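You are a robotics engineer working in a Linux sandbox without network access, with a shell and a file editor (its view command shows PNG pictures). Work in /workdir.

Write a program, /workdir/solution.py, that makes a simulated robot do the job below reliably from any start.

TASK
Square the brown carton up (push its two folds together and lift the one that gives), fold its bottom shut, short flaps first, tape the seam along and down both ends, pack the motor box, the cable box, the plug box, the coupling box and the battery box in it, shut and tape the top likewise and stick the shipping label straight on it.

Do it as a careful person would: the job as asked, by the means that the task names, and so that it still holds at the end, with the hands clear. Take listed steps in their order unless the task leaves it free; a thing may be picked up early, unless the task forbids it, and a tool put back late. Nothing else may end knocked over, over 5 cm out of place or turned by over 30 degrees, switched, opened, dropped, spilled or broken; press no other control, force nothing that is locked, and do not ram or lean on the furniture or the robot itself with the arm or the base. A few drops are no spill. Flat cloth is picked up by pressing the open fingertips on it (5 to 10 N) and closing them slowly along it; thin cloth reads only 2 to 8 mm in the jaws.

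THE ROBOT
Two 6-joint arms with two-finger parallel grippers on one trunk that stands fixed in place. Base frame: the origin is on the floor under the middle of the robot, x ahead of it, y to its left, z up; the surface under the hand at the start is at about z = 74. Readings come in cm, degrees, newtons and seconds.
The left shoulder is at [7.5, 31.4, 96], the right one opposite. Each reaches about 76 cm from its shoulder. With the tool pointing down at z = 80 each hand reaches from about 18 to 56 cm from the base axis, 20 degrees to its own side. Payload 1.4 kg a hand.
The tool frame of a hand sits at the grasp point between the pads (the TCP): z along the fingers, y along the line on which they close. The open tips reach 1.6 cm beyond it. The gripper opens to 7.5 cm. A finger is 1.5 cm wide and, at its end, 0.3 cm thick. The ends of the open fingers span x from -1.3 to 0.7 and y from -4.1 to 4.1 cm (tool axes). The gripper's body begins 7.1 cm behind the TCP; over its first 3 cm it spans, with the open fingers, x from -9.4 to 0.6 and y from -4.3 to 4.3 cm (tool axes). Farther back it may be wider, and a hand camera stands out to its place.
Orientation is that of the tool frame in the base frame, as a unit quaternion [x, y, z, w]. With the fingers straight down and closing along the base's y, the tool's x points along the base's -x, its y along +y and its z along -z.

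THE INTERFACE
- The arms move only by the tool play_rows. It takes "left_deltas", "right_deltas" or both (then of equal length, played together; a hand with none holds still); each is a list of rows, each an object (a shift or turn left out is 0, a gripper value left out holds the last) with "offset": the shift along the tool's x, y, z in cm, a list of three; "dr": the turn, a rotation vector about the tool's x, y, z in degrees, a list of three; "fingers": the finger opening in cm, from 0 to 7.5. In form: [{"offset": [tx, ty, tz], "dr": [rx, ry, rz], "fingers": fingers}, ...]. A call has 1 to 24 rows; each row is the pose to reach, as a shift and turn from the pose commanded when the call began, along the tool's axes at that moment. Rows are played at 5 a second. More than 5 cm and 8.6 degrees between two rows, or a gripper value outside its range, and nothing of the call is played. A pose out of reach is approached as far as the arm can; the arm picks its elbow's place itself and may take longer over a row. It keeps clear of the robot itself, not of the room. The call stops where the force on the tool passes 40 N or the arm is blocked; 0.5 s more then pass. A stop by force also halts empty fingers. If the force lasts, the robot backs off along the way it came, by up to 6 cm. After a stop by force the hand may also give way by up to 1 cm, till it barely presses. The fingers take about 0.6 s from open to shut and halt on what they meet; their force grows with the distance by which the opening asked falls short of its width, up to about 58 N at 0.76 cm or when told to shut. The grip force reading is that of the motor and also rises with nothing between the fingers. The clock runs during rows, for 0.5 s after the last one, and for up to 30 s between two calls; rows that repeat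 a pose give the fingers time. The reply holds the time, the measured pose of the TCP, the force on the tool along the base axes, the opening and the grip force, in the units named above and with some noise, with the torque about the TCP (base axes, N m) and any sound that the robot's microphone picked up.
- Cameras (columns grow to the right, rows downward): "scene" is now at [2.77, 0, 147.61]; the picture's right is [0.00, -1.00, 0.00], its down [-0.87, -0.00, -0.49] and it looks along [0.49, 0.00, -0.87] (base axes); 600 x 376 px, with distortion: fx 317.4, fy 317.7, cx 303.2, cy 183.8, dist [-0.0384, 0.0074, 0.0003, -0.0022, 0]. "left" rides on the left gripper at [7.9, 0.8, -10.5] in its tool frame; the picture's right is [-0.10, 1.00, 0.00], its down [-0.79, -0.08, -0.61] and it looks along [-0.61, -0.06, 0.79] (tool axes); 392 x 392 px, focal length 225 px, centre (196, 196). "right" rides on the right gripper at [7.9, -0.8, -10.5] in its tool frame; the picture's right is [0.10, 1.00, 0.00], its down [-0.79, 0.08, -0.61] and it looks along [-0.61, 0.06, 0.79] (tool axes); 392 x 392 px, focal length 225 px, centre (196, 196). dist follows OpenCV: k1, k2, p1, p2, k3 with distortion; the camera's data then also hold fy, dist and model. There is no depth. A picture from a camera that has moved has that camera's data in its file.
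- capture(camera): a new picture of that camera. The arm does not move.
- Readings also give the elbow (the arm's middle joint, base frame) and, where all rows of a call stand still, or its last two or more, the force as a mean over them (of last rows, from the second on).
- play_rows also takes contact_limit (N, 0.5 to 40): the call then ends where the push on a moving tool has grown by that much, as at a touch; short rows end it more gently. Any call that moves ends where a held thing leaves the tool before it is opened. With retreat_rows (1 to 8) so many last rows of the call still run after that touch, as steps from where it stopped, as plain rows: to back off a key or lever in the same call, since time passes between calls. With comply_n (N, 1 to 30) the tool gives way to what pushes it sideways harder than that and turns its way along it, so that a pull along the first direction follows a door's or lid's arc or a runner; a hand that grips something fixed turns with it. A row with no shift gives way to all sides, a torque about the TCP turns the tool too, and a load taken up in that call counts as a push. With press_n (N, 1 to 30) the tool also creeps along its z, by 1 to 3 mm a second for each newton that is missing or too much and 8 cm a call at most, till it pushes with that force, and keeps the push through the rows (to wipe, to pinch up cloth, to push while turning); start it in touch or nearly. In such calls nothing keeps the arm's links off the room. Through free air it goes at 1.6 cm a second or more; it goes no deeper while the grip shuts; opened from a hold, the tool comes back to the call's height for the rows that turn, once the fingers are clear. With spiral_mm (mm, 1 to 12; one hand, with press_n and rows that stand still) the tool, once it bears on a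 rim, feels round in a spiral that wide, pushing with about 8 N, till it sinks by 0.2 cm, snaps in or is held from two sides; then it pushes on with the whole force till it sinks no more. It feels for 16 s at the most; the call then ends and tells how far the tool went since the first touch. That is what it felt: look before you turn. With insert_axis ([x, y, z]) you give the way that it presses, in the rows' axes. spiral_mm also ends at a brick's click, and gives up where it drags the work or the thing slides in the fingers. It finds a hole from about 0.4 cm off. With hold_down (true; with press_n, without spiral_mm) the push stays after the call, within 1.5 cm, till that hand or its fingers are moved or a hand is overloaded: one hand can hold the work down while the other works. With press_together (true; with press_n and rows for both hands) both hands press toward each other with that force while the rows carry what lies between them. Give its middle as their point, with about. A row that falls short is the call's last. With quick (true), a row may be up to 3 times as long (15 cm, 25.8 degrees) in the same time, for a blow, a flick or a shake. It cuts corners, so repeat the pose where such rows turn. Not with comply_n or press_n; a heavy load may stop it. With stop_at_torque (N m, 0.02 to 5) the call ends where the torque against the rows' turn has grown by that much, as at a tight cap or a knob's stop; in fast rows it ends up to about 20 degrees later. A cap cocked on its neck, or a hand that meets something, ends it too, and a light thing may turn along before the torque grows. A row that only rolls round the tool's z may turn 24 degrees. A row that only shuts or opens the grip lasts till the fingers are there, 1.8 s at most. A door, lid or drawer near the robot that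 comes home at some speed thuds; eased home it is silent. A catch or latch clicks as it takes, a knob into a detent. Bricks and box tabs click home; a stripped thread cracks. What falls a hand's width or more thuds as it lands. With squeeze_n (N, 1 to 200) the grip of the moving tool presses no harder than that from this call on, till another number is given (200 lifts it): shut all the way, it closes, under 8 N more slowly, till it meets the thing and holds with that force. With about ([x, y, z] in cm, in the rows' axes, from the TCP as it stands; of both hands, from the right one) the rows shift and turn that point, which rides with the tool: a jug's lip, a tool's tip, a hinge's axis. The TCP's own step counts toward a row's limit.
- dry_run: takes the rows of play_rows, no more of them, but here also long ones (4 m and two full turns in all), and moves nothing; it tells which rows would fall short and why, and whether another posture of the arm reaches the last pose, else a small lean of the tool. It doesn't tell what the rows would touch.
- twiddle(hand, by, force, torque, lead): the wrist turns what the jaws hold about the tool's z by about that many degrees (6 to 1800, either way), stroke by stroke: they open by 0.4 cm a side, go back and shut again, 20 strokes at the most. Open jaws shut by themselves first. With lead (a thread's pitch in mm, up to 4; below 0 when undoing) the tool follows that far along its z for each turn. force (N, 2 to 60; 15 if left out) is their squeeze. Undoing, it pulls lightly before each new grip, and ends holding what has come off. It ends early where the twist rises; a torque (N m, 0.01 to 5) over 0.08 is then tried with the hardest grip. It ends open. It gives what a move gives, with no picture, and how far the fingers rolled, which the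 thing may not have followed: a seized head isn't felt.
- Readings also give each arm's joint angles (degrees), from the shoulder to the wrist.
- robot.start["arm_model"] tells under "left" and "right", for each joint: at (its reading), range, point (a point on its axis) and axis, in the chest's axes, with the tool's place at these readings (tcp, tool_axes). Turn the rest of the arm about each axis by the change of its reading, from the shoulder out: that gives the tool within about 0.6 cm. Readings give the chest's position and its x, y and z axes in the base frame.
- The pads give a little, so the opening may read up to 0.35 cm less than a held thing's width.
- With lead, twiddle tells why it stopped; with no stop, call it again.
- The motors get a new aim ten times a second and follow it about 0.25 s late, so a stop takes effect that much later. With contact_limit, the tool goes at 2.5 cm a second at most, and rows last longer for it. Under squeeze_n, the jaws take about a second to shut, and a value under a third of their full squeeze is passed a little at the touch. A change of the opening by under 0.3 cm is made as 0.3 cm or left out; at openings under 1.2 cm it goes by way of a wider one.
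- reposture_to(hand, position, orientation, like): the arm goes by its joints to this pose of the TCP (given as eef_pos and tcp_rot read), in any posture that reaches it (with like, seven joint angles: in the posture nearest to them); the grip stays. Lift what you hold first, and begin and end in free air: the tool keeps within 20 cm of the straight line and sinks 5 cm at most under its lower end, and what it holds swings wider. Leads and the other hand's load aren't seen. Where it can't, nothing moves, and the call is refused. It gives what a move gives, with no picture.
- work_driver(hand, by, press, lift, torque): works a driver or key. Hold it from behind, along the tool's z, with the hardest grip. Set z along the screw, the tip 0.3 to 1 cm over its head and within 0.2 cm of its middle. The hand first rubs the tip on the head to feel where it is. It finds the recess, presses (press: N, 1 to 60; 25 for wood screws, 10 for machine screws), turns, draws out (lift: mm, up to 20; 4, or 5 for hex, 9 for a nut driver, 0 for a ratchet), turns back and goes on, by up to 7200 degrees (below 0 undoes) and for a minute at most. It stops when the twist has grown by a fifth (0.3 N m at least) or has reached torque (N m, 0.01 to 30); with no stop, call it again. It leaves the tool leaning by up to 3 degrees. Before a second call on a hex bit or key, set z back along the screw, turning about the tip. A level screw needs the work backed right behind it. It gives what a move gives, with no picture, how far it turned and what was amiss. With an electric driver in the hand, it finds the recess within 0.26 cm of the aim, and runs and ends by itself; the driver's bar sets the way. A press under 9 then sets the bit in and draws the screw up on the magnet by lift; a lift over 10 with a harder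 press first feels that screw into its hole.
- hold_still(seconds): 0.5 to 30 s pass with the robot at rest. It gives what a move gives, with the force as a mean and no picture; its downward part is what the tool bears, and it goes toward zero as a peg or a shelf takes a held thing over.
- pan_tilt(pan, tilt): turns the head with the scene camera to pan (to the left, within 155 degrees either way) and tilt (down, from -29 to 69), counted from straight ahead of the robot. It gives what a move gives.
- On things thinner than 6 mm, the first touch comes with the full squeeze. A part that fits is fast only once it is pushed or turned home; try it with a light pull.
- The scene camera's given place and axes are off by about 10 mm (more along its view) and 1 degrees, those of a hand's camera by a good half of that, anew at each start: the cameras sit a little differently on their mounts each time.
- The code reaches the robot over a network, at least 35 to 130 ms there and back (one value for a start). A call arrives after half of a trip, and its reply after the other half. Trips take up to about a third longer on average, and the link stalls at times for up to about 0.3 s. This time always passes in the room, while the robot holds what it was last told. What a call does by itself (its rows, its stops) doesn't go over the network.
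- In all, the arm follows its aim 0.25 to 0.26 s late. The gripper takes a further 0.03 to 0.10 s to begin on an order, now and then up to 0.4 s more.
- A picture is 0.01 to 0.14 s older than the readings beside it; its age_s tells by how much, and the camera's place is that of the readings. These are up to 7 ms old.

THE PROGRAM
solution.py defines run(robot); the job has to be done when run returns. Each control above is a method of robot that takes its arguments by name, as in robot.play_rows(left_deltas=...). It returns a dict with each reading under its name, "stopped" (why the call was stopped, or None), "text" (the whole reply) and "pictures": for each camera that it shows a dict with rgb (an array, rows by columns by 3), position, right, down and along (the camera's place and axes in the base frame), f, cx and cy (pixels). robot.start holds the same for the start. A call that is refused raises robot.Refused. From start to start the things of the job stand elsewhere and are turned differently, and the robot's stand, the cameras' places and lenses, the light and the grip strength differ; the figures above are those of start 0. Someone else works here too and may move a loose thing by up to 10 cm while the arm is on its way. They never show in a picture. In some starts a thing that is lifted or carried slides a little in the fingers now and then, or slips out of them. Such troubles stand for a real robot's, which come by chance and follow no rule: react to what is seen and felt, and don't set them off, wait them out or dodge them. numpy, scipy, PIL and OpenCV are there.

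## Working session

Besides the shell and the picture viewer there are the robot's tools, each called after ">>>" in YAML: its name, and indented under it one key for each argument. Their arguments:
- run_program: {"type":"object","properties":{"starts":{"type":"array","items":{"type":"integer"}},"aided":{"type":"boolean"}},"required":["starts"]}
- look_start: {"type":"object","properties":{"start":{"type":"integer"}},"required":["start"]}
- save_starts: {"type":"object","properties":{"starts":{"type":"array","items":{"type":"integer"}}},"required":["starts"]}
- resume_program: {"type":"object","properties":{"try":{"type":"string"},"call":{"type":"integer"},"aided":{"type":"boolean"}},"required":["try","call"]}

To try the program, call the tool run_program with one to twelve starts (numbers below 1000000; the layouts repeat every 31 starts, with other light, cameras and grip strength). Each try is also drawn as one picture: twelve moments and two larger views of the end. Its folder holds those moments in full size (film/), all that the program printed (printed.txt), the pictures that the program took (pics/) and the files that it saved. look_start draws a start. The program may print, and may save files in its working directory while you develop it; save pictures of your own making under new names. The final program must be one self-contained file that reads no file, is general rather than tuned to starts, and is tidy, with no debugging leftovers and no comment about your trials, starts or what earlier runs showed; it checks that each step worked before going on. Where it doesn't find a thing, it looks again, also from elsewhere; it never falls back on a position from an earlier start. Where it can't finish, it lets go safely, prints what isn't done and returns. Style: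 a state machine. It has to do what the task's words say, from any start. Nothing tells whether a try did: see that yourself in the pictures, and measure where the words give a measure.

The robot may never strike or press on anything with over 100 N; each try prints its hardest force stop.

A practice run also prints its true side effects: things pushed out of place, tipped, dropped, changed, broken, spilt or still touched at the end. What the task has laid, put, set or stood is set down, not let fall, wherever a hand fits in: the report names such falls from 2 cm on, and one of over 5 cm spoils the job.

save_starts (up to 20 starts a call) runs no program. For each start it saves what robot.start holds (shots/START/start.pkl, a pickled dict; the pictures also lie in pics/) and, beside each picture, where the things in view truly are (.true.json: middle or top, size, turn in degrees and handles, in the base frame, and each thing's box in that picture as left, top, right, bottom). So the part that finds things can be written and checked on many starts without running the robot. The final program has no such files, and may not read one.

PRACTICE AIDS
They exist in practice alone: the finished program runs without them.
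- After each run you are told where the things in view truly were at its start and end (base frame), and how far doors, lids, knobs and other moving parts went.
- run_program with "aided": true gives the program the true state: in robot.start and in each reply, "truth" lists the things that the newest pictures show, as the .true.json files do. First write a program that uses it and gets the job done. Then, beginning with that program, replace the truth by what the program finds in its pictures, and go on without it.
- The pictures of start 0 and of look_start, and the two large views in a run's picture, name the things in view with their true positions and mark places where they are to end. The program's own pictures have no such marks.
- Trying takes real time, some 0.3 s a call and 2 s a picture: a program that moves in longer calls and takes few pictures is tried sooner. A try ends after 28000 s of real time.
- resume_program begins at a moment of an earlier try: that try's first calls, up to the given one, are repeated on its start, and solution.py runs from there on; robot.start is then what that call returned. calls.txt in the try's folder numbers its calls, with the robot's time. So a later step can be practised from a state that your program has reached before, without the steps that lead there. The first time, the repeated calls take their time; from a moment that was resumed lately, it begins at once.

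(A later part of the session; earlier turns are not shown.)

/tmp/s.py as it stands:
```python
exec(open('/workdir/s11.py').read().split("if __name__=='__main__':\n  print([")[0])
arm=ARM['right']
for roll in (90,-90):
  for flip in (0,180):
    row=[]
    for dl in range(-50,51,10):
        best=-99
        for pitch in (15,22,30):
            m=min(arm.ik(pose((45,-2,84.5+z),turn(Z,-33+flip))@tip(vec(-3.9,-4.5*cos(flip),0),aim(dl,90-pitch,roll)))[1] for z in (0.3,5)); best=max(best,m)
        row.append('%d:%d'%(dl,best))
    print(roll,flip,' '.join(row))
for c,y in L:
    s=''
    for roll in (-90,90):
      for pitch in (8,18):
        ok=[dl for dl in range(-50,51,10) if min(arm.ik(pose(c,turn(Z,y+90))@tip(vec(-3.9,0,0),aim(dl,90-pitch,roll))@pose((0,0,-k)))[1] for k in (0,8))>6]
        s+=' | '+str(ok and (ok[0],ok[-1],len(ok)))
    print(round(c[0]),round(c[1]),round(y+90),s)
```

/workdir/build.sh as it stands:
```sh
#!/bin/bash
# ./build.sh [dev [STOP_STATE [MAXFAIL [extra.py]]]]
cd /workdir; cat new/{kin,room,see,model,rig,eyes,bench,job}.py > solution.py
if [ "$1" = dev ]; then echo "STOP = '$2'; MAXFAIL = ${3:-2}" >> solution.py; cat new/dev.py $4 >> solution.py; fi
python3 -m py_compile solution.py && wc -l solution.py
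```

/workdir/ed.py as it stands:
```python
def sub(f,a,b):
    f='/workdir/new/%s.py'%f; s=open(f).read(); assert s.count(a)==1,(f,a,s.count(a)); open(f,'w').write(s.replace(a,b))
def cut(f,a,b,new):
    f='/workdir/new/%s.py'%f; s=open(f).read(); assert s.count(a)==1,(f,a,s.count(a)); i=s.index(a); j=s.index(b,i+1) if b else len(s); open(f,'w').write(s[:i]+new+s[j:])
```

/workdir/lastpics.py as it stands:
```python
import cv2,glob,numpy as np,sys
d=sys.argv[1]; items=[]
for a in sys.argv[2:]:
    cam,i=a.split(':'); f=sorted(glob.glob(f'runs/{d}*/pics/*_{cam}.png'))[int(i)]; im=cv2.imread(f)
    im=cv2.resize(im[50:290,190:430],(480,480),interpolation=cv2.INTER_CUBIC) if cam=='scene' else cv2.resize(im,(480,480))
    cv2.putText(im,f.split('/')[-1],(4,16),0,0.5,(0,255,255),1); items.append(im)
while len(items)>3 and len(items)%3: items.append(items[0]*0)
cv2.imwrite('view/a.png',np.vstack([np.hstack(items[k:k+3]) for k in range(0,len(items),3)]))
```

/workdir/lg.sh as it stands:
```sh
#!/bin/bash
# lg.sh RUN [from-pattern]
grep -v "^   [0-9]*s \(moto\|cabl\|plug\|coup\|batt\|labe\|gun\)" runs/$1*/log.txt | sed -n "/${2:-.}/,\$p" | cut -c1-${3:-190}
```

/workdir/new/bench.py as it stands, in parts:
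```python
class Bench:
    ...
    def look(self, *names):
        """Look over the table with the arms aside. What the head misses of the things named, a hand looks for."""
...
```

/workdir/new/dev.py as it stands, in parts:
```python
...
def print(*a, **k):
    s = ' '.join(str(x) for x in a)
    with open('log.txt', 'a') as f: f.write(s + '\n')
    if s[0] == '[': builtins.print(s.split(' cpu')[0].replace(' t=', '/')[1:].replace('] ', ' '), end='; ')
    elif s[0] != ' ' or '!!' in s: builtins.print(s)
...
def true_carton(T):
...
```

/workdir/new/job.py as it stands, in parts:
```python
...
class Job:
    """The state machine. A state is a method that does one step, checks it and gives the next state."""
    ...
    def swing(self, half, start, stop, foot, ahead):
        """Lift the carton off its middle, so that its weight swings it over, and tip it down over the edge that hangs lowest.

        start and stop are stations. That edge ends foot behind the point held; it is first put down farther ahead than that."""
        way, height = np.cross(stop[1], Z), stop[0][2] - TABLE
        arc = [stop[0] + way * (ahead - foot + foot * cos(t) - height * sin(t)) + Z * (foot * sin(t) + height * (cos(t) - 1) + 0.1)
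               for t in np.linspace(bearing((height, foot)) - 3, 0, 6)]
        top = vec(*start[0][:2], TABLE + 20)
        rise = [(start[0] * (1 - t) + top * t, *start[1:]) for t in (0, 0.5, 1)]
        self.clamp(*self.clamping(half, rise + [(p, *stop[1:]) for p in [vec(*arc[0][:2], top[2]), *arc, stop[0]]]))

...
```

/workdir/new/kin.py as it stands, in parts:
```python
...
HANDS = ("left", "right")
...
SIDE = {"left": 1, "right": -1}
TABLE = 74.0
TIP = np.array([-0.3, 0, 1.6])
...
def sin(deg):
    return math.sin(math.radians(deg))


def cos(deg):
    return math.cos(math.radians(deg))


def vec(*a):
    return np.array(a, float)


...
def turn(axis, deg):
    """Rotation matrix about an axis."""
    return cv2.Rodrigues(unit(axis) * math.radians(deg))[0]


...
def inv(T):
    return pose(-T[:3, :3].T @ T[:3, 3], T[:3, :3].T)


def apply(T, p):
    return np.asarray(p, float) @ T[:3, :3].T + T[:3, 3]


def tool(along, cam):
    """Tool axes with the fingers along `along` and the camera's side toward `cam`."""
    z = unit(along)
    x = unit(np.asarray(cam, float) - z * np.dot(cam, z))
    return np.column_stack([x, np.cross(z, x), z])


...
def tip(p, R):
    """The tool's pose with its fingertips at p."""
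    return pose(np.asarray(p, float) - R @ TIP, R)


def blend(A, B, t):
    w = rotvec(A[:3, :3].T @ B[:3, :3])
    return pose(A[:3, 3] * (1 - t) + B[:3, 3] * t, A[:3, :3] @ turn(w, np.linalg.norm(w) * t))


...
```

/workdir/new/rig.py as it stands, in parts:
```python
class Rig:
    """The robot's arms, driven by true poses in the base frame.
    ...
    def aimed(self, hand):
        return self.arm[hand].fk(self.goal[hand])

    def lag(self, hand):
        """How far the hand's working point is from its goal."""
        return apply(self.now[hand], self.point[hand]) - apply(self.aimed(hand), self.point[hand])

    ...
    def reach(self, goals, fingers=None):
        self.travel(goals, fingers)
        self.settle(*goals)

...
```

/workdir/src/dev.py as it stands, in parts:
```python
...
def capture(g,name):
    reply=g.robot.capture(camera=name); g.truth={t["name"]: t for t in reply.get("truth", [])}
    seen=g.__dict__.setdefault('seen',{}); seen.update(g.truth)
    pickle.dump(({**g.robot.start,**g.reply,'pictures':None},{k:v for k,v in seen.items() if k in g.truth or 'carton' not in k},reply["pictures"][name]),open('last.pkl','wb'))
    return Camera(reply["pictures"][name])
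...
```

View /workdir/view/a.png

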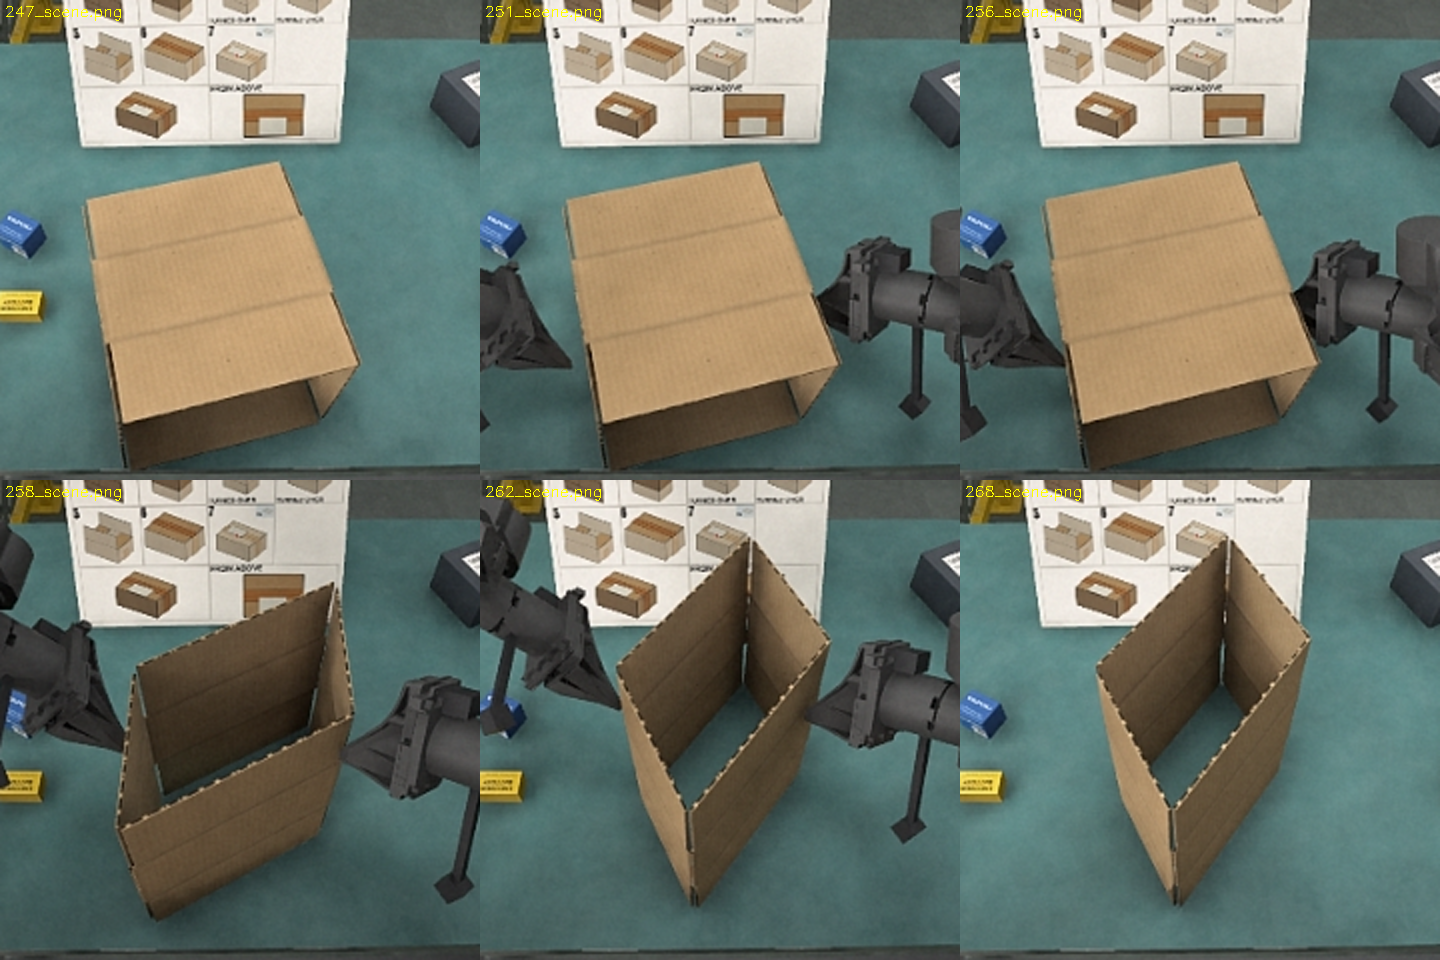

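```bash
cd /workdir; cat > exp/t2b.py <<'E'

_clamp = Job.clamp
def clamp(job, rate, ways):
    _f = Rig.follow
    def show(g):
        job.eyes.capture('scene')
        F, th = true_carton(g.robot.truth)
        s = 'th%.0f ' % th
        if F is not None:
            s += ' '.join('%s' % apply(inv(F), apply(g.now[h], TIP + 0.55 * X)) for h in HANDS) + ' C%s z%s' % (F[:3, 3], (F[:3, 2] * 57.3).round())
            s += ' n' + ' '.join('%s' % ((g.now[h][:3, :3].T @ F[:3, 0]) * 57.3).round() for h in HANDS)
        print('  ', g.robot.n, s, *[g.lag(h) for h in HANDS])
    def follow(g, paths, **k):
        n = len(paths['left'])
        if n <= 9:
            _f(g, paths, **k); show(g); return
        for i in range(n):
            last = {h: g.aimed(h) for h in HANDS}
            for t in ((0.2, 0.4, 0.6, 0.8, 1) if i in (1, 2) else (1,)):
                kk = dict(k); kk['push'] = {h: p[i:i + 1] for h, p in k['push'].items()}
                _f(g, {h: [blend(last[h], p[i], t)] for h, p in paths.items()}, **kk)
                if i < 5 or i == n - 1: show(g)
    Rig.follow = follow
    print('   clamp rate %.0f' % rate)
    try: _clamp(job, rate, ways)
    finally: Rig.follow = _f
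Job.clamp = clamp
E
./build.sh dev bottom_short 1 "exp/t2b.py"; cat new/dev.py
```

```text
2018 solution.py


# ---- development only ----
import pickle, glob, io, time, traceback
np.set_printoptions(precision=1, suppress=True, linewidth=170)
import builtins
def print(*a, **k):
    s = ' '.join(str(x) for x in a)
    with open('log.txt', 'a') as f: f.write(s + '\n')
    if s[0] == '[': builtins.print(s.split(' cpu')[0].replace(' t=', '/')[1:].replace('] ', ' '), end='; ')
    elif s[0] != ' ' or '!!' in s: builtins.print(s)
class Proxy:
    def __init__(s, robot):
        s._r, s.n, s.t, s.truth, s.last = robot, 0, robot.start.get('time_s', 0), {}, robot.start
    def __getattr__(s, k):
        f = getattr(s._r, k)
        if k in ('start', 'Refused'): return f
        def call(**a):
            try: r = f(**a)
            except s._r.Refused as e:
                print('   !! after call', s.n, k, 'refused:', str(e)[:200]); raise
            s.n += 1
            s.t = r.get('time_s', s.t)
            if 'left_force' in r: s.last = r
            if r.get('pictures'): s.truth = {t['name']: t for t in r.get('truth') or []}
            if r.get('stopped'): print('   !! call', s.n, 'stopped:', r['stopped'])
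            if any('out of reach' in k for k in r): print('   !! call', s.n, 'short', {h: (vec(*r[h + '_joint angles']).round(), vec(*r[h + '_eef_pos'])) for h in HANDS if h + '_deltas' in a})
            h = str(r.get('heard', ''))
            if h.replace('rip', '').replace('snap', '').strip(', '): print('   !! call', s.n, 'heard', h[:80])
            return r
        return call
class Pick(pickle.Pickler):
    def persistent_id(s, o):
        if isinstance(o, Proxy): return 'robot'
        if isinstance(o, type) and o.__name__ in ('Job', 'Bench', 'Rig', 'Room', 'Eyes', 'Arm'): return o.__name__
def dump(job):
    b = io.BytesIO(); Pick(b, 4).dump(job); return b.getvalue()
def undump(data, robot):
    class U(pickle.Unpickler):
        def persistent_load(s, k): return robot if k == 'robot' else globals()[k]
    return U(io.BytesIO(data)).load()
def key(r): return np.array([r['time_s'] / 3, *r['left_joint angles'], *r['right_joint angles']])
def checkpoint(job, tag):
    job.rig.wait(0.5); r = job.rig.robot
    with open('log3.pkl', 'ab') as f: pickle.dump((key(r.last), r.n, dump(job)), f)
    print('[%d t=%.0f] %s' % (r.n, r.t, tag), flush=True)
def restore(robot):
    best = (0.25, None)
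    for p in sorted(glob.glob('/workdir/runs/*/log3.pkl'))[::-1][:40]:
        with open(p, 'rb') as f:
            while True:
                try: k, n, data = pickle.load(f)
                except EOFError: break
                d = np.abs(k - key(robot.start)).max()
                if d < best[0] - 1e-9: best = (d, n, data)
    robot.n = best[1]
    with open('log3.pkl', 'ab') as f: pickle.dump((key(robot.start), *best[1:]), f)
    return undump(best[2], robot)
def true_carton(T):
    th = 90; B = 'brown carton '
    for s in ('left', 'right', 'back'):
        if B + s + ' wall' in T: th = T[B + s + ' wall']['now']; th = 180 - th if s == 'back' else th
    d, n = vec(-cos(th), sin(th), 0), vec(sin(th), cos(th), 0)
    a, b = [], []
    for s, w in {'front': -8.5 * d - 0.15 * Y, 'back': 8.5 * d + 0.15 * Y, 'left': 12 * X + 0.17 * n, 'right': -12 * X - 0.17 * n}.items():
        k = B + s + ' wall' if s != 'front' else B[:-1]
        if k in T: a.append(w); b.append(T[k]['centre'])
        for e, sg in (('top', 1), ('bottom', -1)):
            k = B + s + ' ' + e + ' flap'
            if k in T: a.append(w + Z * sg * (4.7 if s in ('left', 'right') else 5.1)); b.append(T[k]['pivot'])
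    a, b = np.array(a), np.array(b, float)
    if len(a) < 3 or np.linalg.svd(a - a.mean(0))[1][1] < 1: return None, th
    R = Rot.align_vectors(b - b.mean(0), a - a.mean(0))[0].as_matrix()
    return pose(b.mean(0) - R @ a.mean(0), R), th
def diff(b, name):
    T = b.rig.robot.truth
    if name == 'carton':
        F, th = true_carton(T); C = b.frame(); s = 'carton %s' % b.carton.round(0).astype(int)
        if F is not None: s += ' e%s %.0f tilt%.0f th%.0f' % (C[:3, 3] - F[:3, 3], wrap(bearing(C[:3, 0]) - bearing(F[:3, 0]), 180), np.degrees(np.arccos(np.abs(F[2, :3]).max().clip(0, 1))), th)
        return s + ' ' + ' '.join('%s%.0f' % (''.join(w[0] for w in n.split()[2:4]), t['now']) for n, t in sorted(T.items()) if n.endswith('flap') and abs(t['now']) > 4)
    t = T.get({'gun': 'red tape gun', 'label': 'shipping label'}.get(name, name + ' box')); P = b.place[name]
    s = '%s(%.0f %.0f %.0f)' % (name[:4], *P[:2, 3], bearing(P[:3, 0]))
    return s + ('e(%.1f %.1f %.1f %.0f)' % (*(P[:3, 3] - t['centre']), wrap(bearing(P[:3, 0]) - t['yaw'], 90)) if t else '')
SCORES = []; _match = match
def match(*a):
    r = _match(*a); SCORES.append(r[0]); return r
_spot = Bench.spot
def spot(b, pic, name, anywhere=True):
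    ok = _spot(b, pic, name, anywhere); hand = pic.hand is not None
    s = (diff(b, name) if ok else name + ' UNSEEN') + ' q%.2f' % max(SCORES or [0]); SCORES.clear()
    last = globals().setdefault('LAST', {})
    now = (ok, hand, (b.carton[:3] if name == 'carton' else b.place[name][:2, 3]) if ok else 0)
    if name not in last or last[name][:2] != now[:2] or np.abs(last[name][2] - now[2]).max() > 0.5 or name == 'carton' and anywhere:
        print('   %d%s %s' % (b.rig.robot.n, 'H' if hand else 's', s))
    last[name] = now
    with open('sights.pkl', 'ab') as f: pickle.dump((b.rig.robot.n, name, ok, pic.T, b.stance, b.carton, dict(b.place)), f)
    return ok
Bench.spot = spot
_held = Eyes.held
def held(e, hand, name, grip):
    g = _held(e, hand, name, grip)
    print('   %d held' % e.rig.robot.n, name, '-' if g is None else '%s %s' % ((inv(g) @ grip)[:3, 3], rotvec((inv(g) @ grip)[:3, :3])), 'q%.2f' % max(SCORES)); SCORES.clear()
    return g
Eyes.held = held
def show(g, tag='', hands=HANDS):
    print('   %d' % g.robot.n, tag, ' | '.join('%s %s lag%s F%s' % (h[0], apply(g.now[h], g.point[h]), g.lag(h), vec(*g.robot.last[h + '_force']).round()) for h in hands))
def run(robot):
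    robot = Proxy(robot)
    job = restore(robot) if robot.t > 0 else Job(robot)
    globals().get('patch', lambda job: None)(job)
    step = Job.step
    class Stop(Exception): pass
    def stepped(job):
        checkpoint(job, job.state + ' cpu%.0f' % time.process_time())
        if job.state == STOP or sum(int(v) for v in job.failures.values()) >= before + MAXFAIL: raise Stop
        step(job)
    before = sum(int(v) for v in job.failures.values())
    Job.step = stepped
    try: job.run()
    except Stop: pass
_play = Rig.play
def play(g, commands, fingers=None, **o):
    _play(g, commands, fingers, **o)
    with open('moves.pkl', 'ab') as f:
        for h, c in commands.items(): pickle.dump(dict(n=g.robot.n, h=h, rows=np.array(c), motors=g.motors[h], goal=g.goal[h], angles=g.angles[h], slack=g.slack[h], trim=g.trim[h], push=g.push[h], load=g.load[h][0], lag=g.lag(h), F=g.robot.last[h + '_force']), f)
Rig.play = play
_taped = Eyes.taped
def taped(e, pic, points, across):
    blue = sample(pic.tint[..., 1], pic.project(points[:, None] + np.outer((-5.5, 5.5, -1.2, 0, 1.2), across)))
    print('   %d taped' % e.rig.robot.n, (100 * (blue[:, :2].min(1) - blue[:, 2:].min(1))).round())
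    return _taped(e, pic, points, across)
Eyes.taped = taped
```

>>> resume_program:
  try: "105_start31"
  call: 208
  aided: true

```text
start 31: the program ran to its end; ended at 355 s after 45 calls; force stops 0; side effects: none; picture: runs/107_start31/film.png
truly, at the start (base frame, cm): brown carton middle [35.4, 5.1, 74.2], turned -76.0 degrees; motor box middle [27.3, 29.6, 76.1], turned 139.0 degrees; brown carton inside top [31.1, 4.0, 82.8], turned -76.0 degrees; cable box middle [40.1, 25.1, 75.8], turned -92.0 degrees; plug box middle [61.6, 6.8, 75.6], turned 144.0 degrees; coupling box middle [52.8, 30.6, 76.0], turned -119.0 degrees; battery box middle [55.6, 18.6, 75.3], turned 78.0 degrees; brown carton back bottom flap middle [30.5, -13.7, 75.2], turned to 0.0 degrees (shut 90.0, open 0.0); brown carton back wall middle [39.6, -11.4, 75.2], turned to 178.0 degrees (shut 90.0, open 0.0); brown carton left wall middle [34.5, 8.5, 74.9], turned to 2.0 degrees (shut 90.0, open 0.0); brown carton left top flap middle [43.3, 10.7, 74.9], turned to 0.0 degrees (shut 90.0, open 0.0); brown carton front bottom flap middle [26.3, 2.8, 74.2], turned to 0.0 degrees (shut 90.0, open 0.0); brown carton left bottom flap middle [25.8, 6.3, 74.9], turned to 0.0 degrees (shut 90.0, open 0.0); brown carton front top flap middle [44.5, 7.4, 74.2], turned to 0.0 degrees (shut 90.0, open 0.0); brown carton back top flap middle [48.7, -9.0, 75.2], turned to 0.0 degrees (shut 90.0, open 0.0); red tape gun middle [50.1, -42.4, 76.9], turned 32.0 degrees
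truly, at the end (base frame, cm): brown carton middle [33.3, 1.1, 87.6], turned -89.0 degrees; motor box middle [32.1, 37.6, 76.1], turned -163.0 degrees; brown carton inside top [42.0, 1.3, 92.1], turned -89.0 degrees; cable box middle [48.9, 42.5, 75.8], turned 166.0 degrees; plug box middle [33.3, 48.9, 75.6], turned -177.0 degrees; coupling box middle [52.8, 30.6, 76.0], turned -119.0 degrees; battery box middle [41.3, 28.8, 75.3], turned 89.0 degrees; shipping label middle [74.9, -43.0, 81.5], turned -65.0 degrees; red tape gun middle [38.0, -45.4, 76.9], turned 35.0 degrees; brown carton left bottom flap middle [41.7, 12.3, 96.6], turned to 0.0 degrees (shut 90.0, open 0.0); brown carton right bottom flap middle [42.1, -12.1, 96.6], turned to -0.0 degrees (shut 90.0, open 0.0); brown carton left wall middle [41.7, 12.3, 87.6], turned to 81.4 degrees (shut 90.0, open 0.0); brown carton right wall middle [42.1, -12.1, 87.6], turned to 81.4 degrees (shut 90.0, open 0.0)
truly, parts that move: brown carton back bottom flap turns from 90 (shut) to 0 (open) degrees: 0 at the start, 0 to 0.1 on the way, 0.1 at the end; brown carton back wall turns from 90 (shut) to 0 (open) degrees: 178 at the start, 94 to 178 on the way, 98.6 at the end; brown carton left wall turns from 90 (shut) to 0 (open) degrees: 2 at the start, 2 to 86 on the way, 81.4 at the end; brown carton left top flap turns from 90 (shut) to 0 (open) degrees: 0 at the start, 0 to 0 on the way, 0 at the end; brown carton front bottom flap turns from 90 (shut) to 0 (open) degrees: 0 at the start, 0 to 0.2 on the way, 0.2 at the end; brown carton left bottom flap turns from 90 (shut) to 0 (open) degrees: 0 at the start, 0 to 0 on the way, 0 at the end; brown carton front top flap turns from 90 (shut) to 0 (open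) degrees: 0 at the start, 0 to 0 on the way, 0 at the end; brown carton back top flap turns from 90 (shut) to 0 (open) degrees: 0 at the start, 0 to 0.1 on the way, 0.1 at the end
209/318 turn_over; 253/355 bottom_short;
```

```bash
cd /workdir; ./lg.sh 107_start31 "" 200
```

```text
[209 t=318] turn_over cpu1
   210s carton [35  5 14 82] e[-0.6  0.3 -0. ] 0 tilt0 th84  q0.63
   clamp rate 24
   214 th84 [14.4 -0.1 -3.6] [-13.4   0.   -3.3] C[36.   3.4 82.8] z[56. 14.  0.] n[ -5.  45. -35.] [ 5. 45. 35.] [-0.1  0.  -0.1] [-0.   0.1  0. ]
   216 th85 [12.4 -0.2 -3.8] [-12.3   0.1  -3.3] C[36.   3.8 82.9] z[56. 14.  0.] n[ -6.  45. -35.] [ 5. 45. 35.] [-0.2 -0.1 -0.1] [0.1 0.1 0.2]
   218 th85 [12.4 -0.1 -3.7] [-12.3   0.1  -3.2] C[35.6  3.7 87. ] z[ 52.  12. -20.] n[ -6.  45. -35.] [ 5. 45. 36.] [-0.1 -0.  -0.2] [-0.   0.1 -0.2]
   220 th86 [12.4 -0.1 -3.6] [-12.3   0.1  -3.2] C[35.4  3.7 87.9] z[ 50.  12. -25.] n[ -6.  45. -35.] [ 5. 45. 36.] [-0.2  0.  -0.1] [-0.1  0.1 -0.3]
   222 th86 [12.5 -0.  -3.6] [-12.4   0.1  -3.2] C[35.2  3.6 88.6] z[ 48.  11. -29.] n[ -7.  45. -35.] [ 5. 45. 36.] [-0.1  0.  -0.3] [-0.2 -0.  -0.3]
   224 th86 [12.4 -0.1 -3.6] [-12.4   0.2  -3.1] C[34.9  3.5 89.4] z[ 44.  10. -35.] n[ -7.  45. -35.] [ 5. 45. 36.] [-0.1 -0.  -0.3] [-0.2 -0.  -0.3]
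   226 th86 [12.5  0.  -3.5] [-12.4   0.2  -3.1] C[34.5  3.4 90.1] z[ 38.   8. -42.] n[ -6.  45. -35.] [ 5. 45. 36.] [-0.1 -0.  -0.3] [-0.2 -0.1 -0.4]
   228 th86 [12.5  0.3 -3.5] [-12.4   0.3  -3.2] C[32.9  3.  90.3] z[ 14.   3. -55.] n[ -6.  45. -35.] [ 5. 45. 35.] [-0.  -0.  -0.2] [-0.4 -0.1 -0.6]
   230 th82 [12.4  0.5 -3.5] [-12.3   0.1  -3.1] C[32.3  2.2 90.5] z[  0.  -2. -57.] n[ -2.  47. -32.] [ 8. 46. 34.] [-0.8 -0.  -0.4] [0.2 0.2 0.1]
   232 th82 [12.4  0.5 -3.6] [-12.3   0.1  -3.2] C[32.9  1.5 90.7] z[  2.  -2. -57.] n[ -1.  47. -33.] [ 9. 46. 33.] [-0.8 -0.1 -0.2] [0.5 0.  0.3]
   234 th82 [12.4  0.4 -3.5] [-12.3   0.1  -3.2] C[33.3  0.9 90.6] z[  2.  -1. -57.] n[ -2.  46. -34.] [ 8. 45. 34.] [-0.6 -0.1 -0.2] [ 0.3 -0.   0.1]
   236 th82 [12.4  0.5 -3.5] [-12.3   0.2  -3.2] C[33.7  0.3 90.6] z[  2.  -2. -57.] n[ -2.  46. -33.] [ 8. 45. 34.] [-0.5 -0.1 -0.3] [ 0.3 -0.   0.2]
   238 th82 [12.4  0.5 -3.5] [-12.3   0.1  -3.2] C[34.2 -0.3 90.9] z[  3.  -2. -57.] n[ -2.  47. -33.] [ 9. 45. 35.] [-0.4 -0.1 -0.2] [0.5 0.  0.6]
   240 th82 [12.4  0.4 -3.5] [-12.3   0.1  -3.3] C[34.  -0.4 89.1] z[  2.   0. -57.] n[ -3.  45. -36.] [ 6. 46. 34.] [-0.3 -0.4 -0. ] [-0.1 -0.2 -0.4]
   242 th82 [12.3  0.4 -3.5] [-12.3  -0.2  -3.5] C[36.  -0.1 89. ] z[  5.   0. -57.] n[ -4.  44. -36.] [ 5. 45. 35.] [ 0.1 -0.2  0.1] [-0.2  0.  -0.1]
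   248 th81 [12.2  0.4 -3.4] [-12.2  -0.1  -3.4] C[41.9  0.1 87.6] z[  0.   0. -57.] n[ -4.  44. -36.] [ 6. 45. 35.] [ 0.  -0.1  0.5] [0.  0.3 0.5]
   250 th81 [16.3  0.5 -2.9] [-16.5  -0.3  -2.6] C[41.9  0.1 87.6] z[  0.   0. -57.] n[ -4.  44. -36.] [ 6. 46. 34.] [ 0.1 -0.   0.1] [-0.  -0.1 -0.2]
   252s carton [ 41   0 -89  98   0   0   3   2] e[-0.4  0.2 -0. ] 0 tilt0 th81  q0.69
[253 t=355] bottom_short cpu6
```

```bash
cd /workdir; ls runs/107_start31/pics/*.png | wc -l; python3 lastpics.py 107_start31 scene:7 scene:8 scene:9 scene:10 scene:11 scene:14
```

```text
20
```

View /workdir/view/a.png

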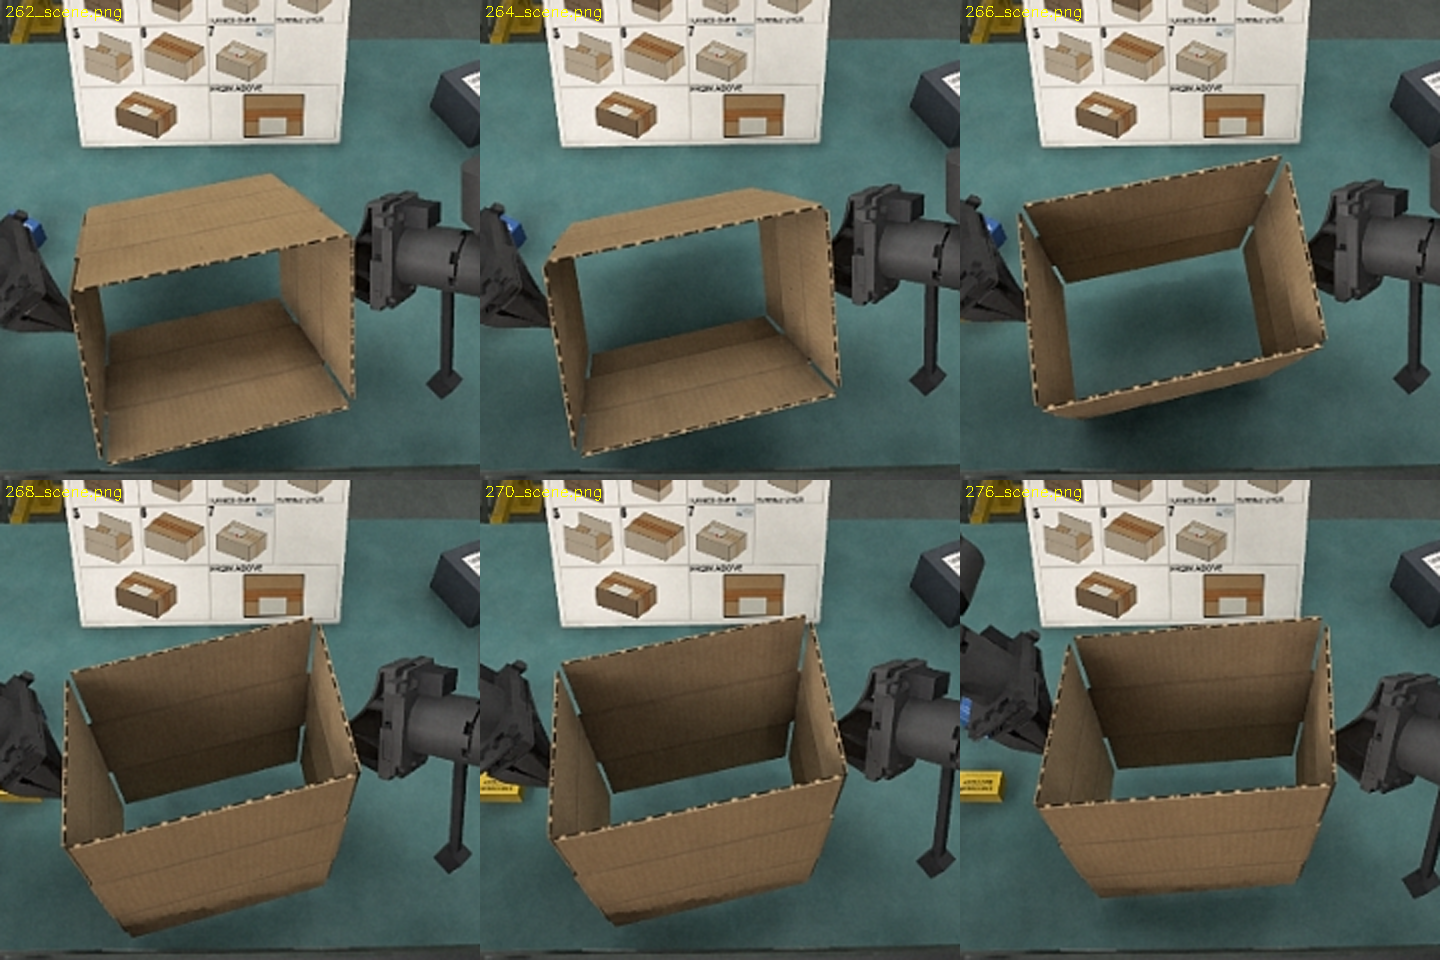

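```bash
cd /workdir; cat > exp/t2c.py <<'E'

_clamp = Job.clamp
def clamp(job, rate, ways):
    _f = Rig.follow
    def show(g):
        job.eyes.capture('scene')
        F, th = true_carton(g.robot.truth)
        s = 'th%.0f ' % th
        if F is not None:
            s += ' '.join('%s' % apply(inv(F), apply(g.now[h], TIP + 0.55 * X)) for h in HANDS) + ' C%s z%s' % (F[:3, 3], (F[:3, 2] * 57.3).round())
            s += ' n' + ' '.join('%s' % ((g.now[h][:3, :3].T @ F[:3, 0]) * 57.3).round() for h in HANDS)
        print('  ', g.robot.n, s, *[g.lag(h) for h in HANDS])
    def follow(g, paths, **k):
        n = len(paths['left'])
        if n <= 9:
            _f(g, paths, **k); show(g); return
        for a, b in [(0, 3), (3, 4), (4, n - 1), (n - 1, n)]:
            kk = dict(k); kk['push'] = {h: p[a:b] for h, p in kk['push'].items()}
            _f(g, {h: p[a:b] for h, p in paths.items()}, **kk); show(g)
            if a == 0:
                for _ in range(3): show(g)
    Rig.follow = follow
    print('   clamp rate %.0f' % rate)
    try: _clamp(job, rate, ways)
    finally: Rig.follow = _f
Job.clamp = clamp
E
./build.sh dev bottom_short 1 "exp/t2c.py"
```

```text
2017 solution.py
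```

>>> resume_program:
  try: "105_start31"
  call: 208
  aided: true

```text
start 31: the program ran to its end; ended at 347 s after 26 calls; force stops 0; side effects: none; picture: runs/108_start31/film.png
truly, at the start (base frame, cm): brown carton middle [35.4, 5.1, 74.2], turned -76.0 degrees; motor box middle [27.3, 29.6, 76.1], turned 139.0 degrees; brown carton inside top [31.1, 4.0, 82.8], turned -76.0 degrees; cable box middle [40.1, 25.1, 75.8], turned -92.0 degrees; plug box middle [61.6, 6.8, 75.6], turned 144.0 degrees; coupling box middle [52.8, 30.6, 76.0], turned -119.0 degrees; battery box middle [55.6, 18.6, 75.3], turned 78.0 degrees; brown carton back bottom flap middle [30.5, -13.7, 75.2], turned to 0.0 degrees (shut 90.0, open 0.0); brown carton back wall middle [39.6, -11.4, 75.2], turned to 178.0 degrees (shut 90.0, open 0.0); brown carton left wall middle [34.5, 8.5, 74.9], turned to 2.0 degrees (shut 90.0, open 0.0); brown carton left top flap middle [43.3, 10.7, 74.9], turned to 0.0 degrees (shut 90.0, open 0.0); brown carton front bottom flap middle [26.3, 2.8, 74.2], turned to 0.0 degrees (shut 90.0, open 0.0); brown carton left bottom flap middle [25.8, 6.3, 74.9], turned to 0.0 degrees (shut 90.0, open 0.0); brown carton front top flap middle [44.5, 7.4, 74.2], turned to 0.0 degrees (shut 90.0, open 0.0); brown carton back top flap middle [48.7, -9.0, 75.2], turned to 0.0 degrees (shut 90.0, open 0.0); red tape gun middle [50.1, -42.4, 76.9], turned 32.0 degrees
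truly, at the end (base frame, cm): brown carton middle [35.8, -7.5, 87.6], turned -22.0 degrees; motor box middle [32.1, 37.6, 76.1], turned -163.0 degrees; brown carton inside top [39.1, 0.6, 92.1], turned -22.0 degrees; cable box middle [48.9, 42.5, 75.8], turned 166.0 degrees; plug box middle [33.3, 48.9, 75.6], turned -177.0 degrees; coupling box middle [52.8, 30.6, 76.0], turned -119.0 degrees; battery box middle [41.3, 28.8, 75.3], turned 89.0 degrees; shipping label middle [74.9, -43.0, 81.5], turned -65.0 degrees; red tape gun middle [38.0, -45.4, 76.9], turned 35.0 degrees
truly, parts that move: brown carton back bottom flap turns from 90 (shut) to 0 (open) degrees: 0 at the start, 0 to 0.1 on the way, 0.1 at the end; brown carton back wall turns from 90 (shut) to 0 (open) degrees: 178 at the start, 94.9 to 178 on the way, 112.8 at the end; brown carton left wall turns from 90 (shut) to 0 (open) degrees: 2 at the start, 2 to 85.2 on the way, 67.2 at the end; brown carton left top flap turns from 90 (shut) to 0 (open) degrees: 0 at the start, 0 to 0 on the way, -0 at the end; brown carton front bottom flap turns from 90 (shut) to 0 (open) degrees: 0 at the start, 0 to 0.2 on the way, 0.2 at the end; brown carton left bottom flap turns from 90 (shut) to 0 (open) degrees: 0 at the start, 0 to 0 on the way, 0 at the end; brown carton front top flap turns from 90 (shut) to 0 (open) degrees: 0 at the start, 0 to 0.1 on the way, 0 at the end; brown carton back top flap turns from 90 (shut) to 0 (open) degrees: 0 at the start, 0 to 1.6 on the way, 1.6 at the end
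209/318 turn_over; 234/347 bottom_short;
```

```bash
cd /workdir; ./lg.sh 108_start31 "" 200
```

```text
[209 t=318] turn_over cpu1
   210s carton [35  5 14 82] e[-0.6  0.3 -0. ] 0 tilt0 th84  q0.63
   clamp rate 24
   214 th84 [14.5 -0.1 -3.8] [-13.4  -0.1  -3.5] C[36.   3.4 82.8] z[56. 14.  0.] n[ -5.  45. -35.] [ 5. 45. 36.] [-0.4  0.1 -0.1] [-0.1  0.1 -0.1]
   218 th85 [12.4 -0.1 -3.8] [-12.3  -0.1  -3.5] C[36.   3.8 82.9] z[56. 14.  0.] n[ -6.  45. -35.] [ 5. 45. 35.] [-0.2 -0.  -0.1] [-0.1  0.1 -0.1]
   220 th67 [11.3  6.7 -7.8] [-2.7 -8.8 -7.8] C[37.6 -2.4 87.6] z[ -0.  -0. -57.] n[ 39.  32. -26.] [29. 49.  2.] [-0.2 -2.2  1.3] [-0.7  1.8  1.5]
   221 th67 [11.3  6.7 -7.8] [-2.7 -8.8 -7.8] C[37.6 -2.4 87.6] z[ -0.  -0. -57.] n[ 39.  32. -26.] [29. 49.  2.] [-0.2 -2.2  1.3] [-0.7  1.8  1.5]
   222 th67 [11.3  6.7 -7.8] [-2.7 -8.8 -7.8] C[37.6 -2.4 87.6] z[ -0.  -0. -57.] n[ 39.  32. -26.] [29. 49.  2.] [-0.2 -2.2  1.3] [-0.7  1.8  1.5]
   223 th67 [11.3  6.7 -7.8] [-2.7 -8.8 -7.8] C[37.6 -2.4 87.6] z[ -0.  -0. -57.] n[ 39.  32. -26.] [29. 49.  2.] [-0.2 -2.2  1.3] [-0.7  1.8  1.5]
   225 th67 [11.4  6.5 -6.4] [-2.7 -8.9 -6.2] C[37.6 -2.4 87.6] z[ -0.  -0. -57.] n[ 39.  32. -26.] [30. 49.  2.] [-0.4 -2.3  1.3] [-0.8  1.7  1.2]
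   227 th67 [ 4.4 10.6 -4.2] [-2.5 -8.5 -4.2] C[41.8 -1.3 87.6] z[ -0.  -0. -57.] n[ 51.  21. -14.] [ 35.  42. -16.] [-0.3 -2.2  1.2] [-1.1  2.3  1.3]
   229 th67 [ 4.5 10.6 -4.1] [-2.6 -8.4 -4.2] C[41.8 -1.3 87.6] z[ -0.  -0. -57.] n[ 52.  21. -14.] [ 35.  42. -16.] [-0.3 -2.2  1.2] [-0.9  2.4  1.4]
   231 th67 [ 6.1 16.1 -3.3] [ -6.1 -14.1  -2.8] C[41.9 -1.2 87.6] z[ -0.  -0. -57.] n[ 51.  23. -14.] [ 35.  39. -22.] [ 0.1 -0.4  0.4] [ 0.3 -0.1 -0. ]
   233s carton [ 41  -1 -21 113   1   2   2   2]  q0.80
[234 t=347] bottom_short cpu5
```

```bash
cd /workdir; python3 - <<'E'
from ed import *
sub('job', "top = vec(*start[0][:2], TABLE + 20)", "top = vec(*stop[0][:2], TABLE + 20)")
E
./build.sh dev bottom_short 1 "exp/t2c.py"
```

```text
2017 solution.py
```

>>> resume_program:
  try: "105_start31"
  call: 208
  aided: true

```text
start 31: the program ran to its end; ended at 351 s after 28 calls; force stops 0; side effects: none; picture: runs/109_start31/film.png
truly, at the start (base frame, cm): brown carton middle [35.4, 5.1, 74.2], turned -76.0 degrees; motor box middle [27.3, 29.6, 76.1], turned 139.0 degrees; brown carton inside top [31.1, 4.0, 82.8], turned -76.0 degrees; cable box middle [40.1, 25.1, 75.8], turned -92.0 degrees; plug box middle [61.6, 6.8, 75.6], turned 144.0 degrees; coupling box middle [52.8, 30.6, 76.0], turned -119.0 degrees; battery box middle [55.6, 18.6, 75.3], turned 78.0 degrees; brown carton back bottom flap middle [30.5, -13.7, 75.2], turned to 0.0 degrees (shut 90.0, open 0.0); brown carton back wall middle [39.6, -11.4, 75.2], turned to 178.0 degrees (shut 90.0, open 0.0); brown carton left wall middle [34.5, 8.5, 74.9], turned to 2.0 degrees (shut 90.0, open 0.0); brown carton left top flap middle [43.3, 10.7, 74.9], turned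 to 0.0 degrees (shut 90.0, open 0.0); brown carton front bottom flap middle [26.3, 2.8, 74.2], turned to 0.0 degrees (shut 90.0, open 0.0); brown carton left bottom flap middle [25.8, 6.3, 74.9], turned to 0.0 degrees (shut 90.0, open 0.0); brown carton front top flap middle [44.5, 7.4, 74.2], turned to 0.0 degrees (shut 90.0, open 0.0); brown carton back top flap middle [48.7, -9.0, 75.2], turned to 0.0 degrees (shut 90.0, open 0.0); red tape gun middle [50.1, -42.4, 76.9], turned 32.0 degrees
truly, at the end (base frame, cm): brown carton middle [35.6, 1.1, 87.6], turned -70.0 degrees; motor box middle [32.1, 37.6, 76.1], turned -163.0 degrees; brown carton inside top [43.8, 4.1, 92.1], turned -70.0 degrees; cable box middle [48.9, 42.5, 75.8], turned 166.0 degrees; plug box middle [33.3, 48.9, 75.6], turned -177.0 degrees; coupling box middle [52.8, 30.6, 76.0], turned -119.0 degrees; battery box middle [41.3, 28.8, 75.3], turned 89.0 degrees; shipping label middle [74.9, -43.0, 81.5], turned -65.0 degrees; red tape gun middle [38.0, -45.4, 76.9], turned 35.0 degrees; brown carton left bottom flap middle [40.1, 11.1, 96.6], turned to 0.0 degrees (shut 90.0, open 0.0); brown carton left wall middle [40.1, 11.1, 87.6], turned to 59.6 degrees (shut 90.0, open 0.0)
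truly, parts that move: brown carton back bottom flap turns from 90 (shut) to 0 (open) degrees: 0 at the start, 0 to 0.1 on the way, 0.1 at the end; brown carton back wall turns from 90 (shut) to 0 (open) degrees: 178 at the start, 94.5 to 178 on the way, 120.4 at the end; brown carton left wall turns from 90 (shut) to 0 (open) degrees: 2 at the start, 2 to 85.5 on the way, 59.6 at the end; brown carton left top flap turns from 90 (shut) to 0 (open) degrees: 0 at the start, 0 to 0 on the way, 0 at the end; brown carton front bottom flap turns from 90 (shut) to 0 (open) degrees: 0 at the start, 0 to 0.2 on the way, 0.2 at the end; brown carton left bottom flap turns from 90 (shut) to 0 (open) degrees: 0 at the start, 0 to 0 on the way, 0 at the end; brown carton front top flap turns from 90 (shut) to 0 (open) degrees: 0 at the start, 0 to 0 on the way, 0 at the end; brown carton back top flap turns from 90 (shut) to 0 (open) degrees: 0 at the start, 0 to 0.1 on the way, 0.1 at the end
209/318 turn_over; 236/351 bottom_short;
```

```bash
cd /workdir; ./lg.sh 109_start31 "" 200
```

```text
[209 t=318] turn_over cpu1
   210s carton [35  5 14 82] e[-0.6  0.3 -0. ] 0 tilt0 th84  q0.63
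   clamp rate 24
   214 th84 [14.4 -0.1 -3.5] [-13.4   0.1  -3.2] C[36.   3.4 82.8] z[56. 14.  0.] n[ -6.  45. -35.] [ 5. 45. 35.] [-0.1  0.1 -0.1] [0.2 0.1 0.1]
   219 th86 [12.4 -0.1 -3.8] [-12.3   0.   -3.6] C[36.   3.9 82.9] z[56. 14.  0.] n[ -5.  45. -35.] [ 5. 45. 36.] [-0.2 -0.  -0. ] [-0.1  0.1  0.1]
   222 th82 [12.3  0.6 -3.4] [-12.4   0.1  -3.4] C[33.4  0.1 90.2] z[ -2.   1. -57.] n[ -3.  45. -35.] [ 5. 46. 34.] [-0.4 -0.  -0.2] [-0.3  0.  -0.5]
   223 th82 [12.3  0.6 -3.4] [-12.4   0.1  -3.5] C[33.4  0.1 90.2] z[ -2.   1. -57.] n[ -3.  45. -35.] [ 5. 46. 34.] [-0.4 -0.  -0.2] [-0.3  0.  -0.5]
   224 th82 [12.3  0.6 -3.4] [-12.4   0.1  -3.5] C[33.4  0.1 90.2] z[ -2.   1. -57.] n[ -3.  45. -35.] [ 5. 46. 34.] [-0.4 -0.  -0.2] [-0.3  0.  -0.5]
   225 th82 [12.4  0.6 -3.4] [-12.4   0.2  -3.5] C[33.4  0.1 90.2] z[ -2.   1. -57.] n[ -3.  45. -35.] [ 5. 46. 34.] [-0.4 -0.  -0.2] [-0.3  0.  -0.5]
   227 th82 [12.3  0.5 -3.5] [-12.3   0.1  -3.6] C[33.7 -0.  89. ] z[ -1.   1. -57.] n[ -3.  45. -36.] [ 5. 46. 33.] [-0.3 -0.2 -0. ] [-0.2 -0.  -0.4]
   229 th60 [11.3  1.7 -4.1] [-8.8 -6.3 -3.8] C[44.1 -0.3 87.6] z[  0.   0. -57.] n[ 15.  41. -37.] [16. 49. 25.] [-0.1 -1.5  1.2] [-0.9  1.7  0.8]
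   231 th60 [11.3  1.7 -4.1] [-8.8 -6.3 -3.9] C[44.1 -0.4 87.6] z[  0.   0. -57.] n[ 16.  41. -37.] [16. 49. 25.] [-0.1 -1.5  1.3] [-0.7  1.6  1.1]
   233 th60 [16.1  3.6 -3.3] [-14.4  -7.5  -2.7] C[44.1 -0.4 87.6] z[  0.   0. -57.] n[ 14.  44. -34.] [18. 51. 20.] [-0.  -0.4  0.4] [ 0.  -0.1 -0.1]
   235s carton [ 44   3 -69  95   0   0  17   2] e[-0.5  3.7 -0.1] 1 tilt0 th60  q0.49
[236 t=351] bottom_short cpu5
```

```bash
cd /workdir; ./lg.sh 095_start31 "" 160 | head -60; grep -h "held\|slid" runs/09[0-9]*/log.txt runs/08[0-9]*/log.txt | head -5; grep -c "slid" runs/*/log.txt | grep -v ":0"
```

```text
[1 t=2] calibrate cpu1
[58 t=107] survey cpu9
   61s carton [35  5 15  1]  q0.96
[62 t=111] stage_gun cpu11
   63s carton [35  5 15  1]  q0.95
   68H gun(49 -43 32)e(-0.9 -0.7 0.0 -0) q0.84
   83s carton [35  5 15  1]  q0.95
[84 t=142] clear cpu14
   85s carton [35  5 15  1]  q0.95
   87H moto(27 30 139)e(-0.5 -0.0 -0.1 -0) q0.98
   95 held motor [-0.1 -0.   0.1] [ 0.1  1.3 -0.5] q0.99
[103 t=168] clear cpu16
   105s carton [35  5 15  1]  q0.95
   110H cabl(40 25 88)e(-0.5 0.2 -0.4 -0) q0.96
   118 held cable [-0.5 -0.1  0. ] [-0.4 -1.1 -0.2] q0.82
[126 t=200] clear cpu18
   128s carton [35  5 15  1]  q0.99
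   133H batt(55 19 168)e(-0.1 -0.1 -0.7 -0) q0.96
   141 held battery [-0.  -0.1  0.2] [ 0.5 10.1 -0.8] q0.64
[152 t=234] clear cpu21
   154s carton [35  5 15  1]  q0.99
   159H plug(62 7 144)e(-0.1 -0.1 -0.7 0) q0.75
   167 held plug [-0.2 -0.1  0.1] [ 0.2  0.1 -0.7] q0.61
[178 t=272] clear cpu23
   180s carton [35  5 15  1]  q0.99
[181 t=277] square cpu24
   182s carton [35  5 15  1]  q0.99
   196s carton [37 -1 14 84] e[-0.5  0.1  0.1] 0 tilt0 th83  q0.79
[197 t=313] turn_over cpu27
   198s carton [37 -1 14 84] e[-0.5  0.1  0.1] 0 tilt0 th83  q0.79
   211s carton [ 43  -1 -39 115   1   2   2   2]  q0.83
[212 t=341] bottom_short cpu29
   213s carton [ 43  -1 -39 116   1   1   2   2]  q0.83
   227s carton UNSEEN q0.34
   230H carton UNSEEN q0.45
   234H carton UNSEEN q0.08
   237H carton UNSEEN q0.00
   241H carton UNSEEN q0.00
   245H carton UNSEEN q0.00
   !! call 247 stopped: stopped in row 3 (left hand): the arm was blocked (forearm on something outside); the commanded pose is now the measured one
Could not fold the bottom's short flaps: a move was cut short (stopped in row 3 (left hand): the arm was blocked (forearm on something outside); the commanded p
[254 t=427] bottom_short cpu38
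   255s carton UNSEEN q0.40
   258H carton [ 48   0 -19 114   3  11   2   2] e[-0.7 -1.5 -0.1] -9 tilt0 th60  q0.68
   263s carton [ 48   1 -10 121   2   2   1   2] e[-0.7  0.1 -0.1] 0 tilt0 th60  q0.77
Could not fold the bottom's short flaps: the carton is no longer where it was.
[269 t=455] bottom_short cpu42
   270s carton [ 48   1 -10 121   2   2   1   2]  q0.77
   284s carton [ 46   0 -55 122   2   2   4   1] e[-0.3  0.1 -0.1] 1 tilt0 th58  q0.75
   295s carton [ 51   2 -27 120   1   2   2   2]  q0.75
Could not fold the bottom's short flaps: the hands cannot get at the carton's sides.
[300 t=510] bottom_short cpu48
   348 held gun [ 0.1 -0.1 -0.2] [-0.2  0.2 -0.5] q0.90
   412 held gun [-0.2 -0.1  0.1] [-0.1  2.7 -0.5] q0.95
   95 held motor [-0.1 -0.   0.1] [ 0.1  1.3 -0.5] q0.99
   118 held cable [-0.5 -0.1  0. ] [-0.4 -1.1 -0.2] q0.82
   141 held battery [-0.  -0.1  0.2] [ 0.5 10.1 -0.8] q0.64
```

```bash
cd /workdir; tail -3 runs/103_start38/log.txt runs/102_start38/log.txt; cat > exp/t10.py <<'E'

def bottom_short(job):
    b, g = job.bench, job.rig
    C = b.look('carton')
    F, th = true_carton(g.robot.truth)
    for lean, tilt in ((38, 0.15), (30, 0.15), (45, 0.15), (38, 0)):
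        def T(h, clear, z=0):
            line = -C[:3, 0]; out = SIDE[h] * line
            R = turn(line, 60) @ tool(np.cross(line, Z) * cos(lean) - out * sin(lean), -Z - tilt * out)
            return tip(apply(C, (0, 0, 3 + z)) + out * (12.4 + clear) - 0.55 * R[:, 0], R)
        g.reach({h: T(h, 2) for h in HANDS}, dict.fromkeys(HANDS, 0))
        g.follow({h: [T(h, 0)] for h in HANDS}, step=0.5)
        g.follow({h: [T(h, 0)] for h in HANDS}, push={h: [SIDE[h] * C[:3, 0] * 8] for h in HANDS})
        z0 = {h: g.lag(h) for h in HANDS}
        s = ''
        for f in (2, 4, 6, 8):
            g.follow({h: [T(h, 0)] for h in HANDS}, push={h: [SIDE[h] * C[:3, 0] * 8 - f * Z] for h in HANDS})
            s += ' f%d ' % f + ' '.join('%.2f' % (g.lag(h) - z0[h])[2] for h in HANDS)
        print('   lean', lean, tilt, s)
        g.follow({h: [T(h, 0), T(h, 2)] for h in HANDS})
    return 'bottom_long'
Job.bottom_short = bottom_short
E
./build.sh dev bottom_long 1 "exp/t10.py"
```

```text
2013 solution.pytail: option used in invalid context -- 3
```

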